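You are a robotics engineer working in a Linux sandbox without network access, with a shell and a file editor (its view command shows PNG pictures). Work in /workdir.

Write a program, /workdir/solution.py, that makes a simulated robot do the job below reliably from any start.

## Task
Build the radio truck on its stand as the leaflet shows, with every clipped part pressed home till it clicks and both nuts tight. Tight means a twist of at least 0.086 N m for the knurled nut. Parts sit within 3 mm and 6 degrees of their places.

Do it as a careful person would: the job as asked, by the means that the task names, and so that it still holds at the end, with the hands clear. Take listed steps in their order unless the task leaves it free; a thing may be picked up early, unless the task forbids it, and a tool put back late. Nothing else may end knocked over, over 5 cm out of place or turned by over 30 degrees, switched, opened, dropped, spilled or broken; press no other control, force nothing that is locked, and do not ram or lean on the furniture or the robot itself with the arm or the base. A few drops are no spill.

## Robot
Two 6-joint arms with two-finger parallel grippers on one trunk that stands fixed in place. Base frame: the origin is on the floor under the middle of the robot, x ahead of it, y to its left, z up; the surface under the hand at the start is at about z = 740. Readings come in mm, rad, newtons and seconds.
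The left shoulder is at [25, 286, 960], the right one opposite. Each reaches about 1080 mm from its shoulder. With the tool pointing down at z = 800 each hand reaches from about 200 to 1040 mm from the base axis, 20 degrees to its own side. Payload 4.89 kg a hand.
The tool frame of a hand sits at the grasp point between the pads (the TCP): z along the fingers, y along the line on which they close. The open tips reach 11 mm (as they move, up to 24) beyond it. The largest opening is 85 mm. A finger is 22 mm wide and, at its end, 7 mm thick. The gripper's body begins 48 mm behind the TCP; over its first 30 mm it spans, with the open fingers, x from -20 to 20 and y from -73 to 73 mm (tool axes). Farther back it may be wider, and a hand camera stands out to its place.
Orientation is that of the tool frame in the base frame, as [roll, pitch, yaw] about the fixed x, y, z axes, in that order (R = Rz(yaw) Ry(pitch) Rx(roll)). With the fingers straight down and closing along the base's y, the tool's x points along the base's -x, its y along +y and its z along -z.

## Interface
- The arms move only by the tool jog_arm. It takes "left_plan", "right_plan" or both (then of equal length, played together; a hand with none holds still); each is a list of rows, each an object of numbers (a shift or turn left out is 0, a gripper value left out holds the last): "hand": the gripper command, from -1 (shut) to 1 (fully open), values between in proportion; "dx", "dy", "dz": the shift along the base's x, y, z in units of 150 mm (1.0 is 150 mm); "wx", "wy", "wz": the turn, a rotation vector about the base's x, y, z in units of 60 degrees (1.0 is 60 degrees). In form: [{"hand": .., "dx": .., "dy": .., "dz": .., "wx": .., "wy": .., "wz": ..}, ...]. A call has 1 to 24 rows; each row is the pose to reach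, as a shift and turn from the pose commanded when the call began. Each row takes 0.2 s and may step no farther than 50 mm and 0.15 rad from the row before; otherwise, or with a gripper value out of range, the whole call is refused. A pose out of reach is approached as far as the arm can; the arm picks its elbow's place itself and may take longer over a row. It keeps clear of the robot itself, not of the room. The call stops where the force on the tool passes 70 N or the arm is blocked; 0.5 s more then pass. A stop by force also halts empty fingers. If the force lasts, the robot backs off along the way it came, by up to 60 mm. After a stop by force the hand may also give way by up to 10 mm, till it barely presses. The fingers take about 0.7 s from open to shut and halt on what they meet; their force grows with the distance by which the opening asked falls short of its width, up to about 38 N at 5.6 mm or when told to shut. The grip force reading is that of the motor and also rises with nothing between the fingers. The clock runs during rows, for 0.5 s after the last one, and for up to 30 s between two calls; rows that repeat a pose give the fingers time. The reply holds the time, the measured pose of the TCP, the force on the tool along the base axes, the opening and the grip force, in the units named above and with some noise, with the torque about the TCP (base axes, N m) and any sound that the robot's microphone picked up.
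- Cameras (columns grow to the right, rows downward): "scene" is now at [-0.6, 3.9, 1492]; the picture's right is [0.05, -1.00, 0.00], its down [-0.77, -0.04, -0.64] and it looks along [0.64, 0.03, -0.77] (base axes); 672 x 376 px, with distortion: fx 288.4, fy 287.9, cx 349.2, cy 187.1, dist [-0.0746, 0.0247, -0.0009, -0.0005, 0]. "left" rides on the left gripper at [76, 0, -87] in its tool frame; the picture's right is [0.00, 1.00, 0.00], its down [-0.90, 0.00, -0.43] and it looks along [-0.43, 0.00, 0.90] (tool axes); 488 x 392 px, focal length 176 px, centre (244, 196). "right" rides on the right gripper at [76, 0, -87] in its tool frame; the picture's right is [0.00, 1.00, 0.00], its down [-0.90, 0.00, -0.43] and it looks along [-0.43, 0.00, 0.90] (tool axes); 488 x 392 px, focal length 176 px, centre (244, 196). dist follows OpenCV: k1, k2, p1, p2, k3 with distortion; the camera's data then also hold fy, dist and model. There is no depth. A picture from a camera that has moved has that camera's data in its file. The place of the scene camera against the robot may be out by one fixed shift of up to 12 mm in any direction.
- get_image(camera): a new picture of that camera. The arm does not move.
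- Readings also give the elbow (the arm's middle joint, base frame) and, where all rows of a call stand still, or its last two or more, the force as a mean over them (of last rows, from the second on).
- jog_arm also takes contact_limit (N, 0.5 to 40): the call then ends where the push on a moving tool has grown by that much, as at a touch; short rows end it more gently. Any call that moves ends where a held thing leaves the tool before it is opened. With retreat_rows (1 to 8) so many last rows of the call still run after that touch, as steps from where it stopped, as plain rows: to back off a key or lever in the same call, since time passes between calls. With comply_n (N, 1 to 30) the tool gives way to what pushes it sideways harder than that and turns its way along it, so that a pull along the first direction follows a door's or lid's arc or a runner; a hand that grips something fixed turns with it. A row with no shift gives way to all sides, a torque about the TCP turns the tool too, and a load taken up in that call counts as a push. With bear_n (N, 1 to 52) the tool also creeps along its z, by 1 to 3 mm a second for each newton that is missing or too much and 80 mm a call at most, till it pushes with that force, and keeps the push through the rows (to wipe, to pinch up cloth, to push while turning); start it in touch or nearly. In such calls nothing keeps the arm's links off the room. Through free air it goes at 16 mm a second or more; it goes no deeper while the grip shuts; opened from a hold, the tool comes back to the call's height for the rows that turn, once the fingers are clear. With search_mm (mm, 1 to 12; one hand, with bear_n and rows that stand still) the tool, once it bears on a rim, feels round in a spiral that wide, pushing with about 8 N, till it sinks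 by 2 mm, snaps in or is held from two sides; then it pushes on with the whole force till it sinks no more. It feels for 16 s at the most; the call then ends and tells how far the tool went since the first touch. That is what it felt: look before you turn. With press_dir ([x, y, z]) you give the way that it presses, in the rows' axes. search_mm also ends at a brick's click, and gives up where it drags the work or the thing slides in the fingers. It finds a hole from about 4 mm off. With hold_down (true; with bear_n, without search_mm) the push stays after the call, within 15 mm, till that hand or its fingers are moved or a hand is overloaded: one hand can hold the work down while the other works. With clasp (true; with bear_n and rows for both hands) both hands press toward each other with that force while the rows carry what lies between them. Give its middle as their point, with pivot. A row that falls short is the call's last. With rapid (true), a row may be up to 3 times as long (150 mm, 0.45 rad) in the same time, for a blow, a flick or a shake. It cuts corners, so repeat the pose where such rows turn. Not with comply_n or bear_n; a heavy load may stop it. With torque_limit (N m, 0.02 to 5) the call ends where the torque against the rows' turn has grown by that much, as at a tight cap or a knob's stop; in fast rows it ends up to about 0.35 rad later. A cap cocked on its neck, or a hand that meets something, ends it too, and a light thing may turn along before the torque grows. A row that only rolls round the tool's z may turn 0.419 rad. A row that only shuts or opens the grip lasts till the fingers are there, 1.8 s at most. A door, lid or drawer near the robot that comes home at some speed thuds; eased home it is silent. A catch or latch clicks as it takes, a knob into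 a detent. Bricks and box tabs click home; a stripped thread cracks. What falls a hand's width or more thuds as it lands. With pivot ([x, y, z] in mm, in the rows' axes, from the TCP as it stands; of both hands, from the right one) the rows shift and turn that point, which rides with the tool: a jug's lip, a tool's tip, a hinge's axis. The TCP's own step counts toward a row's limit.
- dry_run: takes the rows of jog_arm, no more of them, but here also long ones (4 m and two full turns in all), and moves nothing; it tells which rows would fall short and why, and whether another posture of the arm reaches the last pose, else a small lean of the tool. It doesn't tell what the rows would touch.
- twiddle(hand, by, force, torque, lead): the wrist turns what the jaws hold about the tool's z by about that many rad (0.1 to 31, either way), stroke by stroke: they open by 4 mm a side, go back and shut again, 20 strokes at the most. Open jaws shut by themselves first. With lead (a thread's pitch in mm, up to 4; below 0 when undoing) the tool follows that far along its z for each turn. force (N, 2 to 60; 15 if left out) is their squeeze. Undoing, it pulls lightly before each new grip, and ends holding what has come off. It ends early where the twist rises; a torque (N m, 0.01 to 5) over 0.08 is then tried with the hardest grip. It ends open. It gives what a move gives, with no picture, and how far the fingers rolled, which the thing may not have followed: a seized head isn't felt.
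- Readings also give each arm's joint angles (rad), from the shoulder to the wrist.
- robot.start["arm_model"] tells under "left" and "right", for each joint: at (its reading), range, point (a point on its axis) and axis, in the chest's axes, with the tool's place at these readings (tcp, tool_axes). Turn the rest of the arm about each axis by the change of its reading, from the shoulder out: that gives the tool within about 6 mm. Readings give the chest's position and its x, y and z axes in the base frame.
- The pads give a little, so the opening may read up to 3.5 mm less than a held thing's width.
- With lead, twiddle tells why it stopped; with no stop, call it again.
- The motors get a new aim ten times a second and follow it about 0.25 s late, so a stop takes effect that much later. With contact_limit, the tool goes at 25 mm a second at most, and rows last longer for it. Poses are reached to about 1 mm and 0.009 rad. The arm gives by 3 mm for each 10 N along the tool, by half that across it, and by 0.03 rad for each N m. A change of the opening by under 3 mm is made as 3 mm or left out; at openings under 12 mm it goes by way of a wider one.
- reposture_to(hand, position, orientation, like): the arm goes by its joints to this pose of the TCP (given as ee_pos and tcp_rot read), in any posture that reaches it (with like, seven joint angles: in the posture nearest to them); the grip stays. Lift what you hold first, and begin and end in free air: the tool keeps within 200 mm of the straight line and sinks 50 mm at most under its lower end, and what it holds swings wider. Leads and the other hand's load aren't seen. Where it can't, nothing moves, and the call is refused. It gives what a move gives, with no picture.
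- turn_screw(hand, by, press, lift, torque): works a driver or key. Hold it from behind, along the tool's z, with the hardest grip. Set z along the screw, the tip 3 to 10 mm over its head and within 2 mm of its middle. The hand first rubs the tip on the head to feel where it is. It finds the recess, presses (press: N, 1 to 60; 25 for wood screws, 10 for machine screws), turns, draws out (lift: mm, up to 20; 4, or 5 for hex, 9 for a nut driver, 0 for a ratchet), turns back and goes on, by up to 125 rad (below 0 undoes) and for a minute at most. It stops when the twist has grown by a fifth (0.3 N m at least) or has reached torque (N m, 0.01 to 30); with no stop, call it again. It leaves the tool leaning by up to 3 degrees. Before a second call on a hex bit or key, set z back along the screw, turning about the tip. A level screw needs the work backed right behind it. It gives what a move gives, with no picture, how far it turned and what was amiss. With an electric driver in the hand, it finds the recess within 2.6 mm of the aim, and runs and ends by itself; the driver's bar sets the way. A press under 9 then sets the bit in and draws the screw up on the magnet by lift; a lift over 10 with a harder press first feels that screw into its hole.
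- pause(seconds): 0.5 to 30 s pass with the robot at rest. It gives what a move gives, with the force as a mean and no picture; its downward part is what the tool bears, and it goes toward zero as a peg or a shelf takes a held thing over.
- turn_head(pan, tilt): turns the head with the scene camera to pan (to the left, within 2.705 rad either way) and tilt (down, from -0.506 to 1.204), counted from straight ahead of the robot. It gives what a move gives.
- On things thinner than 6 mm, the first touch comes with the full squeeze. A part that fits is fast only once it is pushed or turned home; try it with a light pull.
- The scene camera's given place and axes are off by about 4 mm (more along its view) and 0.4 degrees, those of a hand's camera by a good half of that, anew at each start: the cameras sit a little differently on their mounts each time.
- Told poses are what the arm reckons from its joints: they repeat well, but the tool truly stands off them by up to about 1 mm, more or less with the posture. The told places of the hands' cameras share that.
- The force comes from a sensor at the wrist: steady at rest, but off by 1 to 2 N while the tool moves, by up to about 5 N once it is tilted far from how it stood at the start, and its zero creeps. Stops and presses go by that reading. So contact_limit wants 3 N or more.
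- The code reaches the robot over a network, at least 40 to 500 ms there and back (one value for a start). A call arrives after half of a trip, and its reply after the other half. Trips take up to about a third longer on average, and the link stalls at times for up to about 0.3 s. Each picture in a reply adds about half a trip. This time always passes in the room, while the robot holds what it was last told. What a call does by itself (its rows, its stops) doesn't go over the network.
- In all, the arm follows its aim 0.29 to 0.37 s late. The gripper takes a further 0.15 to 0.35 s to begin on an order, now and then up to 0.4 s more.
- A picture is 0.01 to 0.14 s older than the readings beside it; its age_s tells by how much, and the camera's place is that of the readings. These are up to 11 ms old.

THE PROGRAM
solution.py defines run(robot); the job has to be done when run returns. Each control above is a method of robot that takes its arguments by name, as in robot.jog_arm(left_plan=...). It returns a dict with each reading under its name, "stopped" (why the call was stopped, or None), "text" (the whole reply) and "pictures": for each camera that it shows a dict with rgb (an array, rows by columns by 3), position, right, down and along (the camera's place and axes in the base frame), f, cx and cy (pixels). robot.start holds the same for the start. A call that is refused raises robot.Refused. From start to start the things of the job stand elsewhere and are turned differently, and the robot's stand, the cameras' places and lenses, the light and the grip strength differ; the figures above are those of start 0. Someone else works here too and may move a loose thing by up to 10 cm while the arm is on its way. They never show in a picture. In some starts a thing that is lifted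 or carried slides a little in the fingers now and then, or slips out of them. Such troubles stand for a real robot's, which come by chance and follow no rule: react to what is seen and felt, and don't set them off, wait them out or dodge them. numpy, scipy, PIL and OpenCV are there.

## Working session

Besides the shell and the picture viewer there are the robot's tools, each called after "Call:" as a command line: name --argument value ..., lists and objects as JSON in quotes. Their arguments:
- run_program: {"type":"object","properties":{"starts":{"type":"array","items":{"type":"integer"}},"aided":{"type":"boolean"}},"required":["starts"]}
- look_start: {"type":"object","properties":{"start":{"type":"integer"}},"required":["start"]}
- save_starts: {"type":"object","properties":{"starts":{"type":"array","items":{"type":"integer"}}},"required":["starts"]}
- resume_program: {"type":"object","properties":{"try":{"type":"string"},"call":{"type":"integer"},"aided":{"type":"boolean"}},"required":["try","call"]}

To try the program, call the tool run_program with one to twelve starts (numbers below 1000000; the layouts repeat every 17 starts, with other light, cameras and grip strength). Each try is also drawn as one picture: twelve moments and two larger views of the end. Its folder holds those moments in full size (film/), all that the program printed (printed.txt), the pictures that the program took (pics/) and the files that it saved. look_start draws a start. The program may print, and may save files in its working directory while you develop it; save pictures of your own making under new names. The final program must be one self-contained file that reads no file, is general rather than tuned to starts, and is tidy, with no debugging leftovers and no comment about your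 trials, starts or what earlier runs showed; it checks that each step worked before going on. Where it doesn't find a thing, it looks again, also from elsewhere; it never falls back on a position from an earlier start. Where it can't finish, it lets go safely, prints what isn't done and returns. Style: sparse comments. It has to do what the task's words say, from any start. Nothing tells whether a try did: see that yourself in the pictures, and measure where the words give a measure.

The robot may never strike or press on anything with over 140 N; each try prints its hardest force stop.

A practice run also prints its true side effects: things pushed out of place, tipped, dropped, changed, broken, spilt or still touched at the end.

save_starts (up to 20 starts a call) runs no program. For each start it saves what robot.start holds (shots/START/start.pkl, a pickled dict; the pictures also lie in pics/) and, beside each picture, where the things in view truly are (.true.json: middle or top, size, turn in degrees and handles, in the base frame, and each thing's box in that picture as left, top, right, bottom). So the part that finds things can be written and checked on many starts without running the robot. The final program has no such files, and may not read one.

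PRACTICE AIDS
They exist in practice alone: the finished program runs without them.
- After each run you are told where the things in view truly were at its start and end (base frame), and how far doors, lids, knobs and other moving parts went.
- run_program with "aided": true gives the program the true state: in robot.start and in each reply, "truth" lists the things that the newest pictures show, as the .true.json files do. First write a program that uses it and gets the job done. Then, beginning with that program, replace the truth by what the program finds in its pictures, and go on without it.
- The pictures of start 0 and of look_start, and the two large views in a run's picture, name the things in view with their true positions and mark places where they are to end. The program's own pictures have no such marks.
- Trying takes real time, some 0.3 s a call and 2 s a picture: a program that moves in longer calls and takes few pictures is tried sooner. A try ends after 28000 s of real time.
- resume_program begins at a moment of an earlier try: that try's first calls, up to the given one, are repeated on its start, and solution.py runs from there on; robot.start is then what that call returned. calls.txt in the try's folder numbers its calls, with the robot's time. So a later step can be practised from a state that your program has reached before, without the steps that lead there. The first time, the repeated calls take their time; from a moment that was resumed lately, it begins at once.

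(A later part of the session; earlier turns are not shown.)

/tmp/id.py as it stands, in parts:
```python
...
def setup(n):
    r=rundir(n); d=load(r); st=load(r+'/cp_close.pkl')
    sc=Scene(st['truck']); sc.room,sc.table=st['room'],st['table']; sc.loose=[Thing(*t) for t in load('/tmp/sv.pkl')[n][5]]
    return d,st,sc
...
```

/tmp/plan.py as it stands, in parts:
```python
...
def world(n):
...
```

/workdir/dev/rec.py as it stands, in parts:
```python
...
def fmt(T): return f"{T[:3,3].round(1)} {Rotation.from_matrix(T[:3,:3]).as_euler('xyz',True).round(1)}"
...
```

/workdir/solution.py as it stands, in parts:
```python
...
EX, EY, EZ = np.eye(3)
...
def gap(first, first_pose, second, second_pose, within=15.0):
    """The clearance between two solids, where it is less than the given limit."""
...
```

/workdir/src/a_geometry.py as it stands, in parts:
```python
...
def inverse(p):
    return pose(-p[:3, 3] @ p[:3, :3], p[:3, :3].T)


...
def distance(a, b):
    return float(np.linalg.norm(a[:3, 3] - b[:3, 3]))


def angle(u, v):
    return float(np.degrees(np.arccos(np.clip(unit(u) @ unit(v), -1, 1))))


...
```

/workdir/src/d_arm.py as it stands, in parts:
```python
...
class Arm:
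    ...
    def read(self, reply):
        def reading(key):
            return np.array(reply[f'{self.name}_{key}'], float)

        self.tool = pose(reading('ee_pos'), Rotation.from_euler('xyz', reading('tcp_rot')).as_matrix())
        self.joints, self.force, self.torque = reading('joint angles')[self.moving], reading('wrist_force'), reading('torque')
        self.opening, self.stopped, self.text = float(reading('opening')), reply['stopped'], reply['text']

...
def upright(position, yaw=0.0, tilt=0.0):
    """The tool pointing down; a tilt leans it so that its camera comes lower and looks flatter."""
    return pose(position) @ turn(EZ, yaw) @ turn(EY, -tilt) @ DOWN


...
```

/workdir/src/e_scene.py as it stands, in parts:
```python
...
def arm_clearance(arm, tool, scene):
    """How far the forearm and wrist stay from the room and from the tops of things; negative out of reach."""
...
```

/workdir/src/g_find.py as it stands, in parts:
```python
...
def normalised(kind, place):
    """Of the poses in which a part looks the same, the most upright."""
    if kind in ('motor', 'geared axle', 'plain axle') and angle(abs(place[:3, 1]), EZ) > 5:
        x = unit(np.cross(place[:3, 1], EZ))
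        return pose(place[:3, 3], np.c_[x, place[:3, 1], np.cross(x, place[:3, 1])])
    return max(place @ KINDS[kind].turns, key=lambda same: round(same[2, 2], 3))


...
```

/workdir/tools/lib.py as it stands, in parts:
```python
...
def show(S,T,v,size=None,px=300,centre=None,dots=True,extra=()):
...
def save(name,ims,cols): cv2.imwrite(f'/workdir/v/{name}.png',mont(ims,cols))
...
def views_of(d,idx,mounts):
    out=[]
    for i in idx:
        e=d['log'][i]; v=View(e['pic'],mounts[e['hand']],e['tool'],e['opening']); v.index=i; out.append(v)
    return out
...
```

```bash
cd /workdir; cat src/g_find.py src/h_grasp.py src/i_build.py
```

```text
# ---------------------------------------------------------------- finding the loose parts

CUBE = Rotation.create_group('O').as_matrix()
SLANTS = [unit(np.array(v, float)) for v in itertools.product((-1, 0, 1), repeat=3) if any(v)]
Finding = collections.namedtuple('Finding', 'place support length match merit')


def normalised(kind, place):
    """Of the poses in which a part looks the same, the most upright."""
    if kind in ('motor', 'geared axle', 'plain axle') and angle(abs(place[:3, 1]), EZ) > 5:
        x = unit(np.cross(place[:3, 1], EZ))
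        return pose(place[:3, 3], np.c_[x, place[:3, 1], np.cross(x, place[:3, 1])])
    return max(place @ KINDS[kind].turns, key=lambda same: round(same[2, 2], 3))


def find_leaflet(scene, views):
    near = [view for x in (-210, 210) for view in nearest_views(views, apply(scene.room, np.array([x, 190, TABLE])), 3)]
    fits = [refine(LEAFLET, scene.room @ shift(x, y), near, (15, 15, 0.3, 0.001, 0.001, 0.02), (6, 5, 4, 3, 2)) for x in range(-48, 49, 12) for y in (185, 197)]
    best = max(fits, key=lambda fit: fit.support)
    if best.support > 0.55:
        foot = apply(inverse(scene.room) @ best.place, np.array([(-214.0, -6, 0), (214, -6, 0)]))
        scene.walls = room_solid(foot[:, 0], foot[:, 1].min())
    note('leaflet', fmt(inverse(scene.room) @ best.place), best.support)


def bench_grid(scene):
    """Points over the bench, and which of them a loose part may cover."""
    local = np.stack(np.meshgrid(np.arange(-592.0, 480, 3), np.arange(-285.0, 340, 3), [TABLE + 8]), -1)[:, :, 0]
    flat = local.reshape(-1, 3)
    allowed = (scene.walls.depth(flat) > 0) & (NEIGHBOURS.depth(flat) > 0) & (abs(flat[:, :2]) > (138, 34)).any(1)
    return apply(scene.room, local), allowed.reshape(local.shape[:2])


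def candidates(kind, count, scene, views):
    """Places where a part of this kind may lie, likeliest first."""
    solid = SOLIDS[kind]
    grid, allowed = bench_grid(scene)
    found = []
    for colour, side in zip(KINDS[kind].colours, (min(solid.high - solid.low), max(solid.high - solid.low))):
        size = min(np.ptp(solid.skin[0][solid.skin[2] == colour], axis=0).min().clip(11), 30)
        grid[..., 2] = scene.floor(grid) + min(side, 60) - min(size, side) / 2
        for point in blobs(colour, grid, views, size, count + 6, allowed):
            if near := nearest_views(views, point, 4):
                score, place = search(solid, colour, KINDS[kind].ups, point, near, scene.floor)[0]
                found.append((score * (1 - 2 * agreement(solid, place, near)[1]), Thing(kind, normalised(kind, place))))
    distinct = []
    for merit, thing in sorted(found, key=lambda entry: -entry[0]):
        if merit > 0 and all(np.linalg.norm(thing.middle - other.middle) > solid.radius for other in distinct):
            distinct.append(thing)
    return distinct


def take_stock(scene, views, wanted):
    """Finds so many of each kind, large things first, so that small ones are not mistaken for pieces of them."""
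    scene.loose = [Thing('aerial', scene.truck @ AERIAL_HOLDER)] * wanted['aerial']
    for view in views:
        for solid, place in scene.built() + [(thing.solid, thing.place) for thing in scene.loose]:
            view.explain(solid, place)
    for kind in KINDS:
        for thing in candidates(kind, wanted[kind], scene, views)[:wanted[kind]] if wanted[kind] else ():
            scene.loose.append(thing)
            for view in views:
                view.explain(thing.solid, thing.place)


def laid_flat(thing, scene):
    """The pose with a face or a round side on the floor, if the thing is close to that."""
    solid, place = thing.solid, thing.place
    sides = np.vstack([np.eye(3), -np.eye(3)]) @ place[:3, :3].T
    if thing.kind in ('nut', 'stopper'):
        sides = np.vstack([sides[2::3], unit(EZ - place[2, 2] * place[:3, 2])])
    up = sides[sides[:, 2].argmax()]
    flat = pose(thing.middle, swing(up, EZ) @ place[:3, :3]) @ pose(-solid.middle)
    drop = apply(flat, solid.corners)[:, 2].min() - scene.floor(thing.middle)
    return shift(z=-drop) @ flat if angle(up, EZ) < 5 + 200 / solid.radius and abs(drop) < 5 else None


def rested(thing, scene, views, screens):
    """The pose refined by its edges, and whether the part lies flat, which is then a further hint."""
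    solid = thing.solid
    free = refine(solid, thing.place, views, (4, 4, 4, 0.15, 0.15, 0.3), screens=screens)
    for place in (free.place, thing.place):
        flat = laid_flat(Thing(thing.kind, normalised(thing.kind, place)), scene)
        if flat is not None:
            level = refine(solid, flat, views, (4, 4, 0.4, 0.002, 0.002, 0.3), screens=screens)
            if level.support > free.support - 0.02 - 1 / solid.radius:
                return level, True
    return free._replace(place=normalised(thing.kind, free.place)), False


def look_alikes(solid, place):
    """The poses in which the solid fills about the same box."""
    size = solid.high - solid.low
    return [place @ pose(solid.middle, axes) @ pose(-solid.middle) for axes in CUBE if abs(abs(axes) @ size - size).max() < 3.3]


def alike(kind, first, second):
    middle = SOLIDS[kind].middle
    nearest = np.einsum('ij,hij->h', first[:3, :3], (second @ KINDS[kind].turns)[:, :3, :3]).max()
    return nearest > 1 + 2 * np.cos(0.2) and np.linalg.norm(apply(first, middle) - apply(second, middle)) < 2.5


def identify(thing, scene, views):
    """Tells from close views which way up and round the part lies; returns the pose, its support and its agreement."""
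    solid, kind = thing.solid, KINDS[thing.kind]
    screens = scene.round_about(thing)
    tried, findings = [], []

    def consider(places, anyway=False):
        for place in places:
            if anyway or not any(alike(thing.kind, place, other) for other in tried):
                fit, flat = rested(Thing(thing.kind, place), scene, views, screens)
                tried.extend([place, fit.place])
                match = np.subtract(*agreement(solid, fit.place, views))
                merit = 0.3 * match + 0.2 * holes_seen(solid, fit.place, views) + flat / solid.radius
                findings.append(Finding(*fit, match, merit))
        length = np.mean([found.length for found in findings])
        return max(findings, key=lambda found: (found.support - 0.35) * found.length / length + found.merit)

    best = consider([thing.place])
    for colour in kind.colours[:1]:
        for ups, tries, lean in ((kind.ups, 1000, 1), (SLANTS, 150, 2)):
            guesses = search(solid, colour, ups, thing.middle, views, scene.floor, tries, lean)
            best = consider([place for score, place in guesses[:5] if score > 0.7 * guesses[0][0]])
            best = consider(look_alikes(solid, best.place))
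    for _ in range(6):
        best = consider([nudged(best.place, RANDOM.normal(size=6) * (1.2, 1.2, 1.2, 0.07, 0.07, 0.03))], True)
    return best, findings


# ---------------------------------------------------------------- choosing a grasp

# The tool's pose counts from the part.
Grasp = collections.namedtuple('Grasp', 'tool width cost')
Plan = collections.namedtuple('Plan', 'arm grasp start end opening cost')
RELEASE = 4.5


@functools.cache
def grasps(kind):
    found = []
    for axis, width, point, depth, cost in KINDS[kind].pinches:
        for side, degrees, less, slide in itertools.product(BOTH, np.arange(0, 360, 7.5), (0, 2, 4), np.arange(-7.5, 8, 2.5)):
            along = np.cos(np.radians(degrees)) * -EZ + np.sin(np.radians(degrees)) * np.cross(axis, EZ)
            axes = np.c_[np.cross(side * axis, along), side * axis, along]
            tool = pose(point + axes @ (slide, 0, depth - less - finger_tip(width)), axes)
            found.append(Grasp(tool, width, cost + 0.4 * less + 0.2 * abs(slide) + 0.02 * slide ** 2))
    return found


@functools.cache
def hold_cost(kind, index):
    """What speaks against a grasp by itself: pads that hardly meet the part, or a hand that meets it elsewhere."""
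    tool, width, _ = grasps(kind)[index]
    pad = np.stack(np.meshgrid(np.arange(-10, 10.1), [width / 2 - 0.7], finger_tip(width) - np.arange(1, 30)), -1).reshape(-1, 3)
    area = min((SOLIDS[kind].depth(apply(tool, pad * (1, side, 1))) < 0).sum() for side in BOTH)
    return 30 / area if area >= 8 and gap(gripper(round(width + 3)), tool, SOLIDS[kind], np.eye(4)) > 0.5 else np.inf


def relief(scene, obstacles, centre):
    """The height of all that stands round a point, as a function of points."""
    steps = np.arange(-90, 90.1, 1.5)
    origins = np.stack(np.meshgrid(centre[0] + steps, centre[1] + steps, [scene.table + 160], indexing='ij'), -1).reshape(-1, 3)
    tops = scene.floor(origins)
    for solid, place in obstacles:
        corners = apply(place, solid.corners)
        over = np.nonzero(((origins > corners.min(0)) & (origins < corners.max(0)))[:, :2].all(1))[0]
        reach, _ = solid.cast(apply(inverse(place), origins[over]), np.tile(-place[2, :3], (len(over), 1)))
        tops[over] = np.maximum(tops[over], origins[over, 2] - reach)

    def height(points):
        cells = ((points[..., :2] - origins[0, :2]) / 1.5 + 0.5).astype(int)
        inside = ((cells >= 0) & (cells < len(steps))).all(-1)
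        return np.where(inside, tops[(cells[..., 0] * len(steps) + cells[..., 1]) * inside], scene.table)

    return height


@functools.cache
def hand_points(opening):
    hand = gripper(opening)
    return np.vstack([hand.probes[hand.probes[:, 2] > -12][::2], hand.corners[ConvexHull(hand.corners).vertices]])


def above(height, tools, opening):
    """For many poses of the tool at once, how far the hand stays above a relief."""
    points = hand_points(round(opening)) @ tools[:, :3, :3].transpose(0, 2, 1) + tools[:, None, :3, 3]
    return (points[..., 2] - height(points)).min(1)


def stance_cost(arm, tool, width, opening, scene, obstacles, retreat):
    """What speaks against gripping here and leaving along the retreat; infinite where the hand does not fit."""
    if arm_clearance(arm, tool, scene) < 0:
        return np.inf
    room = 5.0
    for back, spread in ((0, opening), (0, width), (12, opening), (30, opening), (55, opening)):
        room = clearance(gripper(round(spread)), pose(back * retreat) @ tool, obstacles, room)
        if room < 0.4:
            return np.inf
    if arm_clearance(arm, pose(45 * retreat + 45 * EZ) @ tool, scene) < 0:
        return np.inf
    return 2.5 / room + 0.1 * arm.solve(tool)[5] ** 2


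def best_end(arm, grasp, scene, obstacles, ends, height, fall=0.0):
    """The cheapest of some end poses, and its cost. The part may be let go from a little above them."""
    tools = ends @ grasp.tool
    room = above(height, tools, grasp.width + RELEASE)
    lifts = (1 - room).clip(0, fall)
    costs = [(stance_cost(arm, shift(z=lift) @ tool, grasp.width, grasp.width + RELEASE, scene, obstacles, EZ) + 0.4 * lift, shift(z=lift) @ end)
             for end, tool, lift, free in zip(ends, tools, lifts, room + lifts > 0) if free]
    return min(costs, key=lambda entry: entry[0], default=(np.inf, None))


def plan_move(arms, scene, thing, ends, most_tilt, tilt_cost, fall=0.0):
    """The best way to take a thing and to bring it to one of these poses at one place; None where there is none."""
    obstacles, kind = scene.obstacles(thing), thing.kind
    here, there = relief(scene, obstacles, thing.middle), relief(scene, obstacles, apply(ends[0], thing.solid.middle))
    tools, widths, costs = (np.array(column) for column in zip(*grasps(kind)))
    starts = thing.place @ KINDS[kind].turns
    first, last = (np.degrees(np.arccos((-places[:, 2, :3] @ tools[:, :3, 2].T).clip(-1, 1))) for places in (starts, ends[:1]))
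    costs = np.where((first < 58) & (last < most_tilt), costs + (first / 25) ** 2 + tilt_cost * last, np.inf)
    order = np.argsort(costs, None)[:np.isfinite(costs).sum()]

    def options():
        for chunk in range(0, len(order), 400):
            which, index = np.unravel_index(order[chunk:chunk + 400], costs.shape)
            free = np.zeros(len(index), bool)
            for width in set(widths[index]):
                same = widths[index] == width
                free[same] = above(here, starts[which[same]] @ tools[index[same]], width + 7) > 0.3
            yield from ((costs[i, j], starts[i], j) for i, j in zip(which[free], index[free]) if np.isfinite(hold_cost(kind, j)))

    ending = functools.cache(lambda arm, index: best_end(arm, grasps(kind)[index], scene, obstacles, ends, there, fall))
    best = Plan(None, None, None, None, None, np.inf)
    for count, (cost, start, index) in enumerate(options()):
        if cost + 1.3 > best.cost or count > (120 if best.arm else 1500):
            break
        grasp = grasps(kind)[index]
        tool = start @ grasp.tool
        for arm in arms:
            total = cost + hold_cost(kind, index) + max(0, arm.side * (scene.truck[1, 3] - thing.middle[1])) / 100
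            for opening, price in ((min(grasp.width + 14, WIDEST), 0), (grasp.width + 7, 1.5)):
                if total + price + 1 < best.cost and gap(gripper(round(opening)), grasp.tool, thing.solid, np.eye(4)) > 1:
                    taking = total + price + stance_cost(arm, tool, grasp.width, opening, scene, obstacles, -tool[:3, 2])
                    if taking + 0.5 < best.cost:
                        leaving, end = ending(arm, index)
                        best = min(best, Plan(arm, grasp, start, end, opening, taking + leaving), key=lambda plan: plan.cost)
    return best if best.arm else None


def seatings(step, scene):
    """The poses in which a part is in its seat."""
    same = [same for same in KINDS[step.kind].turns if same[2, 2] > 0.999]
    return scene.truck @ step.seat @ np.array(same[::1 + len(same) // 24])


def free_spots(scene, thing, up):
    """Open places on level ground, best first: for each, the poses there in which the thing has this side up."""
    corner, cell = np.array([-540, -270]), 3
    free = np.zeros((150, 340), np.uint8)
    free[1:-1, 1:-1] = 1
    cv2.rectangle(free, *((BOARD_SPAN - corner) // cell).tolist(), 0)
    outlines = [points for points, _ in FIXTURES.pieces[1:] + [box(165, 85, 1, ANY)]]
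    outlines += [apply(inverse(scene.room) @ other.place, other.solid.corners) for other in scene.loose if other is not thing]
    for points in outlines:
        cv2.fillConvexPoly(free, cv2.convexHull(((points[:, :2] - corner) / cell).astype(np.int32)), 0)
    room = cv2.distanceTransform(free, cv2.DIST_L2, 5) * cell
    spots = np.stack(np.meshgrid(np.arange(-480, 430, 12), np.arange(-210, 150, 12)), -1).reshape(-1, 2)
    lying = np.array([turn(EZ, yaw) @ pose(axes=swing(up, EZ)) @ pose(-thing.solid.middle) for yaw in range(0, 360, 30)])

    def room_at(points):
        cells = ((points - corner) / cell).astype(int).clip(0, np.array(free.shape[::-1]) - 1)
        return room[cells[..., 1], cells[..., 0]]

    margins = np.array([room_at(spots[:, None] + apply(place, thing.solid.skin[0][:150])[:, :2]).min(1) for place in lying])
    away = np.linalg.norm(spots - apply(inverse(scene.room), thing.middle)[:2], axis=1)
    merits = np.where(margins.max(0) > 10, np.minimum(margins.max(0), 50) - 0.04 * away - 0.05 * (abs(spots[:, 0]) - 330).clip(0), -np.inf)
    while np.isfinite(merits.max()):
        best = merits.argmax()
        base = apply(scene.room, np.r_[spots[best], 0])
        base[2] = scene.floor(base) - apply(lying[0], thing.solid.corners)[:, 2].min()
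        yield pose(base, scene.room[:3, :3]) @ lying[margins[:, best] > max(10, 0.5 * min(margins[:, best].max(), 50))]
        merits[np.linalg.norm(spots - spots[best], axis=1) < 120] = -np.inf


def plan_put_down(arms, scene, thing):
    """A way to lay a thing in the open, as nearly upright as it can be turned in one go."""
    now = normalised(thing.kind, thing.place)[2, 2]
    for up in sorted(KINDS[thing.kind].ups, key=lambda up: (-round(up[2], 2), -up @ thing.place[2, :3])):
        for ends in itertools.islice(free_spots(scene, thing, up), 2 if up[2] > now - 0.3 else 0):
            if plan := plan_move(arms, scene, thing, ends, 55, 0.04, 5):
                return plan
    return None


def in_the_way(step, scene):
    """The loose things that a part which juts out over the chassis would cover or hem in."""
    solid, seat = SOLIDS[step.kind], scene.truck @ step.seat
    return [thing for thing in scene.loose if solid.high[1] > 36 and thing.kind != step.kind and any(
        gap(thing.solid, shift(z=lift) @ thing.place, solid, seat, 30) < (28 if thing.solid.radius < 60 else 5) for lift in (0, 20, 40, 60))]


# ---------------------------------------------------------------- handling

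class Builder(Looker):
    def pick(self, plan, thing):
        arm, tool = plan.arm, plan.start @ plan.grasp.tool
        self.travel(arm, tool @ shift(z=-40), plan.opening, rest=2)
        arm.settle(tool @ shift(z=-40))
        view = arm.look()
        place, support = refine(thing.solid, plan.start, [view], (1, 1, 0.3, 0.01, 0.01, 0.03), (3, 2, 2, 1.5))
        note('hover', view.index, difference(place, plan.start) * [1, 1, 1, 57, 57, 57], round(support, 2), agreement(thing.solid, place, [view]))
        arm.move(tool @ shift(z=-14))
        arm.move(tool, rest=1, contact_limit=6)
        note('at', difference(arm.tool, tool) * [1, 1, 1, 57, 57, 57], arm.force)
        held = inverse(arm.tool) @ plan.start
        arm.grip(0)
        note('gripped', arm.opening, plan.grasp.width, arm.force)
        self.scene.loose.remove(thing)
        arm.move(shift(z=25) @ arm.aim)
        nominal = inverse(plan.grasp.tool)
        return pose((held[0, 3], nominal[1, 3], held[2, 3]), nominal[:3, :3])

    def sight(self, arm, solid, held):
        """Finds the held part and the truck in one picture."""
        view = arm.look()
        tool = view.tool
        assembly = self.scene.assembly()
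        place, support = refine(solid, tool @ held, [view], (1.5, 0.3, 1.5, 0.02, 0.03, 0.02), (4, 3, 2, 2, 1.5), frame=tool[:3, :3])
        truck, other = refine(assembly, self.scene.truck, [view], (2, 2, 0.3, 0.001, 0.001, 0.02), (5, 3, 2, 2, 1.5), [(solid, place)])
        note('sight', view.index, 'held', difference(inverse(tool) @ place, held) * [1, 1, 1, 57, 57, 57], round(support, 2),
             'truck', difference(truck, self.scene.truck) * [1, 1, 1, 57, 57, 57], round(other, 2))
        self.scene.truck = truck
        return inverse(tool) @ place
```

```bash
cd /workdir; cat dev/rec.py dev/x.py dev/e4.py tools/build.py tools/lib.py tools/mock.py; echo ------; cat /tmp/plan.py; echo -----; cat /tmp/id.py; echo ----; cat /tmp/sv.py
```

```text
import pickle, time, traceback, os, json
np.set_printoptions(precision=2, suppress=True, linewidth=170)
LOG = []
NOTES = open('notes.txt', 'w')
def fmt(T): return f"{T[:3,3].round(1)} {Rotation.from_matrix(T[:3,:3]).as_euler('xyz',True).round(1)}"
def note(*a): print(f'[{COUNT[0]}]', *a, file=NOTES, flush=True)
COUNT = [0]
class Proxy:
    def __init__(self, robot): self.r = robot; self.start = robot.start; self.Refused = robot.Refused
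    def __getattr__(self, name):
        f = getattr(self.r, name)
        def call(**kw):
            reply = f(**kw); COUNT[0] += 1
            extra = {k: v for k, v in kw.items() if not k.endswith('_plan') and k not in ('camera', 'press_dir')}
            lines = [l for l in reply['text'].split('\n') if l and not l.startswith(('left', 'right', 'time', 'chest', 'head', 'stopped in', 'truth'))]
            if name == 'get_image': lines = [l for l in lines if 'heard' in l]
            if reply['stopped'] or lines: note('   ', name, extra, '->', (reply['stopped'] or '').replace('the force on the tool changed by as much as was asked','touch').split('; the comm')[0][:160], '|', ' '.join(lines)[:300])
            return reply
        return call
def _look(self, tag=''):
    reply = self.robot.get_image(camera=self.name)
    view = View(reply['pictures'][self.name], self.mount, self.tool, self.opening)
    view.index = len(LOG)
    LOG.append(dict(hand=self.name, pic=reply['pictures'][self.name], tool=self.tool, opening=self.opening, tag=tag, truth=reply.get('truth'), joints=self.joints, call=COUNT[0]))
    return view
Arm.look = _look
def dump(k=None, **extra):
    if k is not None and k.scene is not None: extra.update(mount={a.name: a.mount for a in k.arms}, truck=k.scene.truck)
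    pickle.dump(dict(log=LOG, **extra), open('log.pkl', 'wb'))
def checkpoint(k, name, **extra):
    st = dict(call=COUNT[0], start={key: v for key, v in k.arms[0].robot.start.items() if key != 'pictures'}, truck=k.scene.truck, room=k.scene.room, table=k.scene.table,
              loose=[(t.kind, t.place) for t in k.scene.loose], fitted=[(t.kind, t.place) for t in k.scene.fitted],
              arms=[{f: getattr(a, f) for f in ('mount', 'aim', 'tool', 'joints', 'opening')} for a in k.arms], **extra)
    pickle.dump(st, open(f'cp_{name}.pkl', 'wb')); note('checkpoint', name)
def restore(cls, robot, path):
    st = pickle.load(open(path, 'rb')); COUNT[0] = st['call']
    robot.start = st['start']; k = cls(robot)
    k.scene = Scene(st['truck']); k.scene.room, k.scene.table = st['room'], st['table']
    k.scene.loose = [Thing(*t) for t in st['loose']]; k.scene.fitted = [Thing(*t) for t in st['fitted']]
    for a, f in zip(k.arms, st['arms']): a.__dict__.update(f)
    return k, st
def rel(k,arm,held): return fmt(inverse(k.scene.truck)@arm.tool@held)
def fetch(k,step,**kw):
    seat=k.scene.truck@step.seat; solid=SOLIDS[step.kind]
    thing=max((t for t in k.scene.loose if t.kind==step.kind),key=lambda t:t.place[2,2])
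    t0=time.process_time()
    plan=plan_move(k.arms,k.scene,thing,equivalents(step.kind,seat),**kw)
    note('=====',step.kind,plan.arm.name,fmt(plan.grasp.tool),round(plan.cost,1),round(time.process_time()-t0,1))
    arm=plan.arm; end=inverse(k.scene.truck)@plan.end
    held=k.pick(plan,thing)
    k.travel(arm,k.scene.truck@shift(z=step.entry+8)@end@inverse(held),None,(solid,held),rest=2)
    held=k.sight(arm,solid,held)
    return arm,held,end,plan
def insert(k,step,arm,held,end,plan,forces):
    goal=k.scene.truck@end@inverse(held)
    arm.move(shift(z=step.entry+2)@goal,rest=1); arm.settle(shift(z=step.entry+2)@goal); note('above',rel(k,arm,held),arm.force)
    arm.move(shift(z=-4)@goal,contact_limit=4); note('touch',rel(k,arm,held),arm.force,arm.torque)
    for f in forces:
        arm.follow([arm.aim],rest=4,bear_n=f,press_dir=[0,0,-1]); note('borne',f,rel(k,arm,held),arm.force,arm.torque)
        if 'snap' in arm.text: break
def leave(k,step,arm,plan,end,look=True):
    arm.grip(plan.grasp.width+4); note('released',fmt(arm.tool),arm.force)
    arm.move(shift(z=50)@arm.aim,rest=1); arm.aim=arm.tool
    if look:
        views=k.close_views(arm,Thing(step.kind,k.scene.truck@end))
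        truck,_=refine(k.scene.assembly(),k.scene.truck,views,(2,2,.5,.001,.001,.02),screens=[(SOLIDS[step.kind],k.scene.truck@end)])
        place,sup=refine(SOLIDS[step.kind],truck@end,views,(5,5,5,.1,.1,.1),screens=k.scene.built())
        note('result',[v.index for v in views],fmt(inverse(truck)@place),round(sup,2),'truck',fmt(truck))
        k.scene.truck=truck
    k.scene.fitted.append(Thing(step.kind,end))
NAMES={'geared axle':'geared axle','plain axle':'plain axle','battery pack':'battery','battery strap':'strap','truck body':'body','truck motor':'motor','axle keeper':'keeper','steering servo':'servo','receiver':'receiver','knurled nut':'nut','bumper':'bumper','post stopper':'stopper','spoiler':'spoiler','lamp bar':'lamp bar','aerial tube':'aerial'}
def run(robot):
    robot=Proxy(robot); k=Looker(robot)
    try:
        k.scene=Scene(k.find_truck())
        k.scene.loose.append(Thing('aerial',k.scene.truck@AERIAL_HOLDER))
        views=[]
        for a in k.arms[::-1]:
            views+=k.calibrate(a)+k.survey(a)
        take_stock(k.scene,views,{n:kind.count for n,kind in KINDS.items()})
        checkpoint(k,'stock',survey=[v.index for v in views])
        true=[]
        for e in LOG:
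            for t in e['truth'] or []:
                if t['name'] in NAMES and not any(n==NAMES[t['name']] and np.linalg.norm(p-t['centre'])<3 for n,p in true): true.append((NAMES[t['name']],np.array(t['centre'],float)))
        note('true',len(true))
        extra=[Thing(n,pose(p-SOLIDS[n].middle)) for n,p in true if not any(t.kind==n and np.linalg.norm(t.middle-p)<14 for t in k.scene.loose)]
        note('missed',[t.kind for t in extra])
        close=[]
        for t in sorted(k.scene.loose+extra,key=lambda t:-t.middle[1]):
            arm=k.arms[0 if t.middle[1]>k.scene.truck[1,3] else 1]
            vs=k.close_views(arm,t); close.append((t.kind,t.place,[v.index for v in vs],t in extra))
            note(t.kind,len(vs),fmt(t.place))
        checkpoint(k,'close',close=close,true=true)
    finally:
        dump(k); print(len(LOG),time.process_time())
import sys,glob
parts=[open(f).read() for f in sorted(glob.glob('/workdir/src/[a-y]*.py'))]
if len(sys.argv)>1: parts+=[open('/workdir/dev/rec.py').read()]+[open(f'/workdir/dev/{n}.py').read() for n in sys.argv[1:]]
else: parts.append(open('/workdir/src/z_run.py').read())
open('/workdir/solution.py','w').write(''.join(parts))
compile(''.join(parts),'solution.py','exec')
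import sys,pickle,glob,time,os; sys.path.insert(0,'/workdir/tools')
from m import *
for f in sorted(glob.glob('/workdir/src/[a-y]*.py')): exec(compile(open(f).read(),f,'exec'))
def note(*a): pass
np.set_printoptions(precision=2,suppress=True,linewidth=170)
def P6(p,yaw=0,pitch=0,roll=0): return pose(p,Rotation.from_euler('xyz',[roll,pitch,yaw],True).as_matrix())
def fmt(T): return f"{T[:3,3].round(1)} {Rotation.from_matrix(T[:3,:3]).as_euler('xyz',True).round(1)}"
def bright(im): return np.clip(255*(im/255*240/max(30,np.percentile(im,99)))**.7,0,255).astype(np.uint8)
def show(S,T,v,size=None,px=300,centre=None,dots=True,extra=()):
    size=size or S.radius*2.4; c=apply(T,S.middle if centre is None else np.array(centre,float)); o=v.camera[:3,3]; d=c-o; r=np.linalg.norm(d); d/=r
    ex=unit(np.cross(d,EZ)); ey=np.cross(d,ex)
    uu,vv=np.meshgrid(np.arange(px),np.arange(px))
    m=v.project(c+(ex*(uu[...,None]-px/2)+ey*(vv[...,None]-px/2))*size/px).astype(np.float32)
    im=bright(cv2.remap(v.rgb[...,::-1],m,None,cv2.INTER_CUBIC))
    for (s,t),col in zip(([(S,T)] if dots else [])+list(extra),[(255,255,0)]+[(255,0,255)]*30):
        P=apply(t,s.outline(apply(inverse(t),o),.2)[0])-o
        q=np.c_[P@ex,P@ey]/(P@d)[:,None]*r*px/size+px/2
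        for a in q[(abs(q)<5000).all(1)]: cv2.circle(im,(int(a[0]*16),int(a[1]*16)),16,col,-1,cv2.LINE_AA,4)
    return im
def overlay(v,items,sc=2):
    im=up(bright(v.rgb[...,::-1]),sc)
    for s,t in items:
        P=apply(t,s.outline(apply(inverse(t),v.camera[:3,3]),.2)[0]); P=P[apply(inverse(v.camera),P)[:,2]>20]; q=(v.project(P)+.5)*sc-.5
        for a in q[(abs(q)<5000).all(1)]: cv2.circle(im,(int(a[0]*16),int(a[1]*16)),10,(255,255,0),-1,cv2.LINE_AA,4)
    return im
def tool_of(s,h): return pose(s[h+'_ee_pos'],Rotation.from_euler('xyz',s[h+'_tcp_rot']).as_matrix())
def save(name,ims,cols): cv2.imwrite(f'/workdir/v/{name}.png',mont(ims,cols))
def load(path):
    d=pickle.load(open(path if path.endswith('.pkl') else path+'/log.pkl','rb')); return d
def views_of(d,idx,mounts):
    out=[]
    for i in idx:
        e=d['log'][i]; v=View(e['pic'],mounts[e['hand']],e['tool'],e['opening']); v.index=i; out.append(v)
    return out
def ortho(views,T,xr,yr,z,sc=6,grid=10):
    X,Y=np.meshgrid(np.arange(xr[0],xr[1],1/sc),np.arange(yr[1],yr[0],-1/sc)); P=apply(T,np.stack([X,Y,np.full_like(X,z)],-1))
    tot=0;w=1e-6
    for v in views:
        q=v.project(P).astype(np.float32); im=cv2.remap(v.rgb[...,::-1].astype(np.float32),q,None,cv2.INTER_CUBIC); f=cv2.remap(v.free,q,None,cv2.INTER_NEAREST)[...,None]*(100/np.linalg.norm(P-v.camera[:3,3],axis=-1,keepdims=True))**3
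        tot=tot+np.log(im.clip(0)+10)*f; w=w+f
    im=tot/w; im=im-cv2.GaussianBlur(im,(0,0),15*sc).mean(2,keepdims=True); im=np.clip(140+170*im,0,255).astype(np.uint8)
    for x in range(-(-xr[0]//grid)*grid,xr[1],grid):
        cv2.putText(im,str(x),(int((x-xr[0])*sc)-8,10),0,.35,(0,0,255),1)
        for y in range(-(-yr[0]//grid)*grid,yr[1],grid): cv2.circle(im,(int((x-xr[0])*sc),int((yr[1]-y)*sc)),1,(0,0,255),-1)
    for y in range(-(-yr[0]//grid)*grid,yr[1],grid): cv2.putText(im,str(y),(0,int((yr[1]-y)*sc)+3),0,.35,(0,0,255),1)
    return im
import pickle,numpy as np
from scipy.spatial.transform import Rotation as R_
class Mock:
    class Refused(Exception): pass
    def __init__(s,k):
        s.start=pickle.load(open(f'/workdir/shots/{k}/start.pkl','rb')); s.r=dict(s.start); s.calls=0; s.rows=0
    def jog_arm(s,**kw):
        s.calls+=1
        for h in ('left','right'):
            if h+'_plan' in kw:
                rows=kw[h+'_plan']; assert 1<=len(rows)<=24; s.rows+=len(rows); pp=np.zeros(3); pw=R_.identity()
                for r in rows:
                    p=np.array([r['dx'],r['dy'],r['dz']])*150; w=R_.from_rotvec(np.array([r['wx'],r['wy'],r['wz']])*np.pi/3)
                    assert np.linalg.norm(p-pp)<=50 and (w*pw.inv()).magnitude()<=.15; pp,pw=p,w
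                s.r[h+'_ee_pos']=np.array(s.r[h+'_ee_pos'])+p; s.r[h+'_tcp_rot']=(w*R_.from_euler('xyz',s.r[h+'_tcp_rot'])).as_euler('xyz')
                if 'hand' in r: s.r[h+'_opening']=42.65*(r['hand']+1)
        return s.r
    def get_image(s,camera): return s.start
------
exec(open('/tmp/id.py').read().split("if __name__")[0])
from mock import Mock
res=pickle.load(open('/tmp/id.pkl','rb'))
def world(n):
    d,st,sc=setup(n); r=Mock(0); r.start=st['start']; k=Looker(r); k.scene=sc
    find_leaflet(sc,views_of(d,load(rundir(n)+'/cp_stock.pkl')['survey'],d['mount']))
    for t in sc.loose:
        for x in res:
            if x['n']==n and x['kind']==t.kind and np.linalg.norm(Thing(t.kind,x['fits'][0][0]).middle-t.middle)<20 and x['fits'][0][2]>.45: t.place=x['fits'][0][0]
    if n==7:
        t=[t for t in sc.loose if t.kind=='stopper']; g=[x['fits'][0][0] for x in res if x['n']==7 and x['kind']=='stopper' and x['fits'][0][2]>.53]
        for a,b in zip(t,g): a.place=b
    return k
def tl(T): return round(angle(T[:3,2],-EZ))
def job(n):
    k=world(n); sc=k.scene; out=[f'{n}:']
    def put(t,why):
        t0=time.time(); p=plan_put_down(k.arms,sc,t); dt=time.time()-t0
        if p is None: out.append(f'!!NO-PUT {t.kind}({dt:.0f}s)'); return False
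        out.append(f"{why}-{t.kind}[{angle(t.place[:3,2],EZ):.0f}>{angle(p.end[:3,2],EZ):.0f} c{p.cost:.0f}"+(f" {dt:.0f}s]" if dt>8 else "]"))
        t.place=p.end.copy(); t.place[2,3]-=apply(t.place,t.solid.corners)[:,2].min()-sc.floor(t.middle); return True
    for step in STEPS:
        for t in in_the_way(step,sc): put(t,'clr')
        for i in range(5):
            t=max((t for t in sc.loose if t.kind==step.kind),key=lambda t:t.place[2,2]); t0=time.time()
            p=plan_move(k.arms,sc,t,seatings(step,sc),26,.125); dt=time.time()-t0
            if dt>8: out.append(f'({step.kind} {dt:.0f}s)')
            if p or not put(t,'trn'): break
        if not p: out.append(f'!!FAIL {step.kind}')
        elif p.cost>7.5: out.append(f'{step.kind}:c{p.cost:.0f},t{tl(p.start@p.grasp.tool)}/{tl(p.end@p.grasp.tool)}')
        sc.loose.remove(t); sc.fitted.append(Thing(step.kind,step.seat))
    return ' '.join(out)
if __name__=='__main__':
    import multiprocessing as mp
    with mp.Pool(2) as p:
        for s in p.imap(job,[int(a) for a in sys.argv[1:]] or range(17)): print(s,flush=True)
-----
exec(open('/workdir/tools/lib.py').read())
NAMES={'geared axle':'geared axle','plain axle':'plain axle','battery pack':'battery','battery strap':'strap','truck body':'body','truck motor':'motor','axle keeper':'keeper','steering servo':'servo','receiver':'receiver','knurled nut':'nut','bumper':'bumper','post stopper':'stopper','spoiler':'spoiler','lamp bar':'lamp bar','aerial tube':'aerial'}
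def rundir(n): return glob.glob(f'/workdir/runs/02[56]_start{n}')[0]
def setup(n):
    r=rundir(n); d=load(r); st=load(r+'/cp_close.pkl')
    sc=Scene(st['truck']); sc.room,sc.table=st['room'],st['table']; sc.loose=[Thing(*t) for t in load('/tmp/sv.pkl')[n][5]]
    return d,st,sc
def truths(d,idx):
    out=[]
    for i in idx:
        for t in d['log'][i]['truth'] or []:
            if t['name'] in NAMES and not any(o['name']==t['name'] and o['centre']==t['centre'] for o in out): out.append(t)
    return out
def job(n):
    d,st,sc=setup(n); out=[]
    for kind,place,idx,extra in st['close']:
        if not idx or (sys.argv[1:] and kind not in sys.argv[1:]): continue
        vs=views_of(d,idx,d['mount'])
        t=next((t for t in sc.loose if t.kind==kind and np.linalg.norm(t.middle-Thing(kind,place).middle)<25),None)
        extra=t is None
        t=t or Thing(kind,place)
        t0=time.time(); b,fs=identify(t,sc,vs); fits=[(f.place,f.match,f.support,f.length,f.merit) for f in [b]+sorted(fs,key=lambda f:-f.support-f.merit)]
        tr=[x for x in truths(d,range(len(d['log']))) if NAMES[x['name']]==kind]
        mid=apply(fits[0][0],t.solid.middle)
        tr=min(tr,key=lambda x:np.linalg.norm(mid-x['centre'])) if tr else None
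        out.append(dict(n=n,kind=kind,guess=place,idx=idx,extra=extra,fits=fits,truth=tr,time=time.time()-t0))
    return out
if __name__=='__main__':
    import multiprocessing as mp
    with mp.Pool(2) as p: res=sum(p.map(job,range(17),1),[])
    if sys.argv[1:]: res+=[r for r in load('/tmp/id.pkl') if r['kind'] not in sys.argv[1:]]
    pickle.dump(res,open('/tmp/id.pkl','wb'))
----
exec(open('/tmp/id.py').read().split("if __name__")[0])
def note(*a): print(*a)
def job(n):
    r=rundir(n); d=load(r); st=load(r+'/cp_stock.pkl')
    sc=Scene(st['truck']); sc.room,sc.table=st['room'],st['table']
    views=views_of(d,st['survey'],d['mount']); t0=time.time()
    find_leaflet(sc,views); take_stock(sc,views,collections.Counter(s.kind for s in STEPS))
    tr=truths(d,range(len(d['log'])))
    bad=[]
    for t in tr:
        k=NAMES[t['name']]
        e=min([np.linalg.norm(x.middle-t['centre']) for x in sc.loose if x.kind==k],default=999)
        if e>6 and k!='aerial': bad.append(f'{k}:{e:.0f}')
    return n,len(tr),len(sc.loose),bad,round(time.time()-t0),[(t.kind,t.place) for t in sc.loose]
if __name__=='__main__':
    import multiprocessing as mp
    with mp.Pool(2) as p: res=p.map(job,range(17),1)
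    for r in res: print(*r[:5])
    pickle.dump(res,open('/tmp/sv.pkl','wb'))
```

View /workdir/start0/pics/000_scene.png

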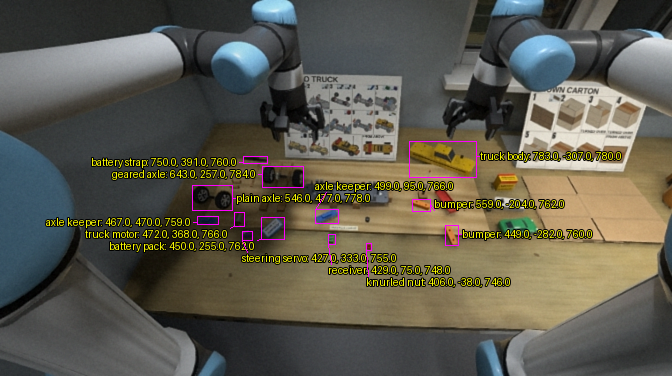

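```bash
cd /workdir; cat > /tmp/p2.py <<'E'
exec(open('/tmp/plan.py').read().split("def job")[0].replace("if __name__","if 0 and __name__"))
for n in range(17):
    k=world(n); sc=k.scene
    print(n,' '.join(f"{t.kind}:{angle(normalised(t.kind,t.place)[:3,2],EZ):.0f}{np.round(normalised(t.kind,t.place)[2,:2],1).tolist()}" for t in sc.loose if angle(normalised(t.kind,t.place)[:3,2],EZ)>6))
E
OMP_NUM_THREADS=1 python /tmp/p2.py; ls v | tail -20
```

```text
0 body:9[0.0, -0.1] plain axle:8[0.0, -0.1] battery:24[0.3, 0.3] keeper:14[-0.1, 0.2] bumper:26[-0.1, -0.4] lamp bar:90[-1.0, 0.0]
1 body:7[0.1, 0.1] plain axle:8[0.0, 0.1] keeper:17[-0.1, -0.3] servo:90[-0.0, 1.0] lamp bar:24[-0.0, -0.4]
2 battery:14[0.2, -0.2] keeper:15[-0.0, -0.3] bumper:90[1.0, -0.0] servo:90[0.0, 1.0] receiver:90[1.0, -0.0]
3 servo:90[0.0, 1.0] strap:16[0.3, 0.0]
4 battery:18[0.3, 0.1] bumper:26[0.4, 0.3] servo:90[-0.0, 1.0]
5 geared axle:8[0.0, 0.1] plain axle:8[0.0, -0.1] spoiler:40[0.6, -0.2] keeper:14[0.0, 0.2] servo:90[0.0, 1.0]
6 geared axle:8[0.0, 0.1] keeper:180[0.0, 0.0] bumper:16[0.1, -0.3] servo:90[0.0, 1.0]
7 plain axle:7[0.0, 0.1] spoiler:55[0.8, -0.1] battery:15[-0.3, -0.1] servo:90[-0.0, 1.0] receiver:90[0.0, 1.0] lamp bar:6[0.1, 0.0]
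8 keeper:15[0.0, 0.3] keeper:56[0.8, 0.0] servo:90[-1.0, -0.0]
9 plain axle:8[0.0, 0.1] bumper:20[-0.2, 0.3] servo:90[-0.0, 1.0]
10 keeper:15[0.0, 0.3] servo:90[-0.0, 1.0] motor:90[0.0, 1.0] lamp bar:26[0.1, 0.4]
11 body:7[-0.1, 0.1] plain axle:9[0.0, -0.1] keeper:15[0.1, 0.2] servo:90[-0.0, 1.0]
12 servo:131[0.0, 0.8]
13 body:6[-0.1, 0.1] bumper:22[0.3, 0.3] servo:90[-0.0, 1.0]
14 keeper:55[0.8, -0.0] bumper:17[-0.2, -0.2] servo:68[0.0, 0.9] stopper:90[1.0, -0.1]
15 keeper:15[-0.0, -0.3] bumper:17[-0.1, -0.3] servo:90[-0.0, 1.0]
16 body:8[0.1, 0.1] keeper:14[-0.0, 0.2] keeper:55[0.8, -0.0] servo:90[-0.0, 1.0]
a.png
b.png
c.png
det0.png
det1.png
det2.png
det3.png
det4.png
det5.png
det6.png
det7.png
```

```bash
cd /workdir; cat > /tmp/p3.py <<'E'
exec(open('/tmp/plan.py').read().split("def job")[0].replace("if __name__","if 0 and __name__"))
ims=[]
for a in sys.argv[1:]:
    n,kind=a.split(':'); n=int(n)
    k=world(n); sc=k.scene; d,st,_=setup(n)
    for t in sc.loose:
        if t.kind!=kind: continue
        print(n,kind,fmt(inverse(sc.room)@t.place),[(o.kind,round(gap(t.solid,t.place,o.solid,o.place,40))) for o in sc.loose if o is not t and gap(t.solid,t.place,o.solid,o.place,40)<40])
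        x=min((x for x in res if x['n']==n and x['kind']==kind),key=lambda x:distance(x['fits'][0][0],t.place))
        for v in views_of(d,x['idx'][:2],d['mount']): ims.append(show(t.solid,t.place,v,size=170,px=300))
save('a',ims,4)
E
OMP_NUM_THREADS=1 python /tmp/p3.py 1:keeper 2:receiver 2:bumper
```

```text
1 keeper [  14.9 -164.2  -29.4] [  -0.     0.  -135.6] [('receiver', 33)]
1 keeper [-436.8  -35.2  -22.8] [-15.1   7.5 105.7] []
2 receiver [-473.5  -88.3  -28. ] [-32.6 -90.  -68.9] [('servo', 22)]
2 bumper [  78.8 -154.3  -32.5] [-62.2 -90.  -35.1] [('bumper', 38), ('lamp bar', 17)]
2 bumper [ -16.8 -156.2  -33.1] [  -0.     0.  -126.9] [('bumper', 38), ('strap', 28)]
```

View /workdir/v/a.png

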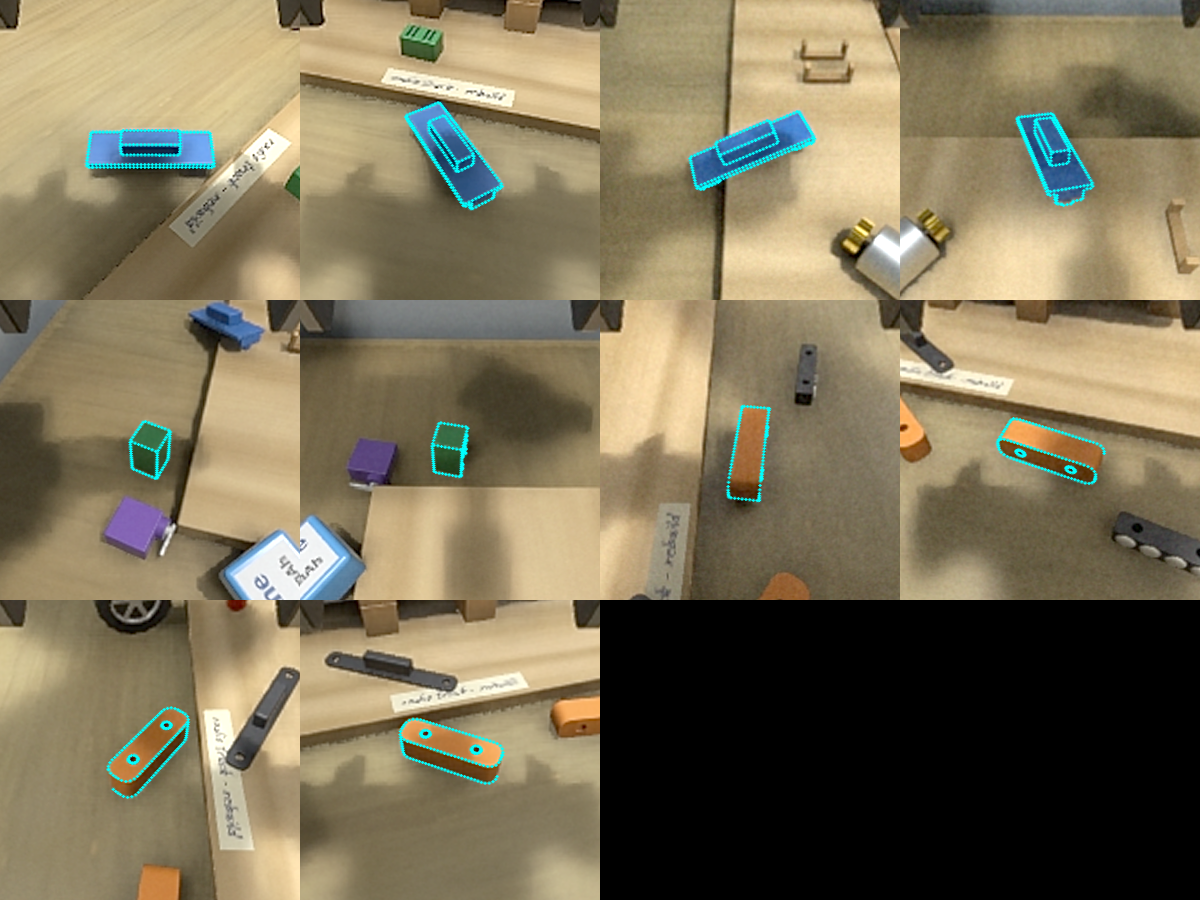

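```bash
cd /workdir; cat > /tmp/p4.py <<'E'
exec(open('/tmp/plan.py').read().split("def job")[0].replace("if __name__","if 0 and __name__"))
k=world(1); sc=k.scene
print(fmt(sc.truck)); print(k.arms[0].points, k.arms[0].axes,k.arms[0].limits)
t=min((t for t in sc.loose if t.kind=='keeper'),key=lambda t:t.place[2,2])
print(t.middle)
for arm in k.arms:
  for tilt in (0,15,30,45):
    print(arm.name,tilt,[round(arm_clearance(arm,upright(t.middle+[0,0,10],yaw,tilt),sc)) for yaw in range(0,360,30)])
E
OMP_NUM_THREADS=1 python /tmp/p4.py
```

```text
[632.9  -9.7 781. ] [ -0.   -0.  -89.9]
[[  59.83  420.02  960.1 ]
 [  18.48  288.31  960.1 ]
 [ 123.94  392.55 1379.4 ]
 [ 488.49  278.2  1291.8 ]
 [ 450.44  156.98 1291.8 ]
 [ 545.85  127.02 1191.8 ]] [[ 0.    0.   -1.  ]
 [ 0.3   0.95  0.  ]
 [ 0.3   0.95  0.  ]
 [-0.3  -0.95  0.  ]
 [ 0.95 -0.3   0.  ]
 [-0.    0.    1.  ]] [[-2.97  2.97]
 [-1.66  1.95]
 [ 0.03  2.86]
 [-1.15  4.76]
 [-2.97  2.97]
 [-3.05  3.05]]
[596.89 427.06 758.2 ]
left 0 [-4, -4, -4, -4, -4, -4, -4, -4, -4, -4, -4, -4]
left 15 [0, 22, 38, 43, 35, 16, -9, -33, -48, -50, -41, -22]
left 30 [3, 31, 31, 31, 31, 31, -13, -62, -92, -94, -72, -37]
left 45 [-31, -6, 9, 9, 9, 9, -18, -90, -134, -136, -97, -58]
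right 0 [-99, -99, -99, -99, -99, -99, -99, -99, -99, -99, -99, -99]
right 15 [-99, -99, -99, -99, -99, -99, -99, -99, -99, -99, -99, -99]
right 30 [-99, 31, 31, 31, -99, -99, -99, -99, -99, -99, -99, -99]
right 45 [-99, -5, -8, 6, -99, -99, -99, -99, -99, -99, -99, -99]
```

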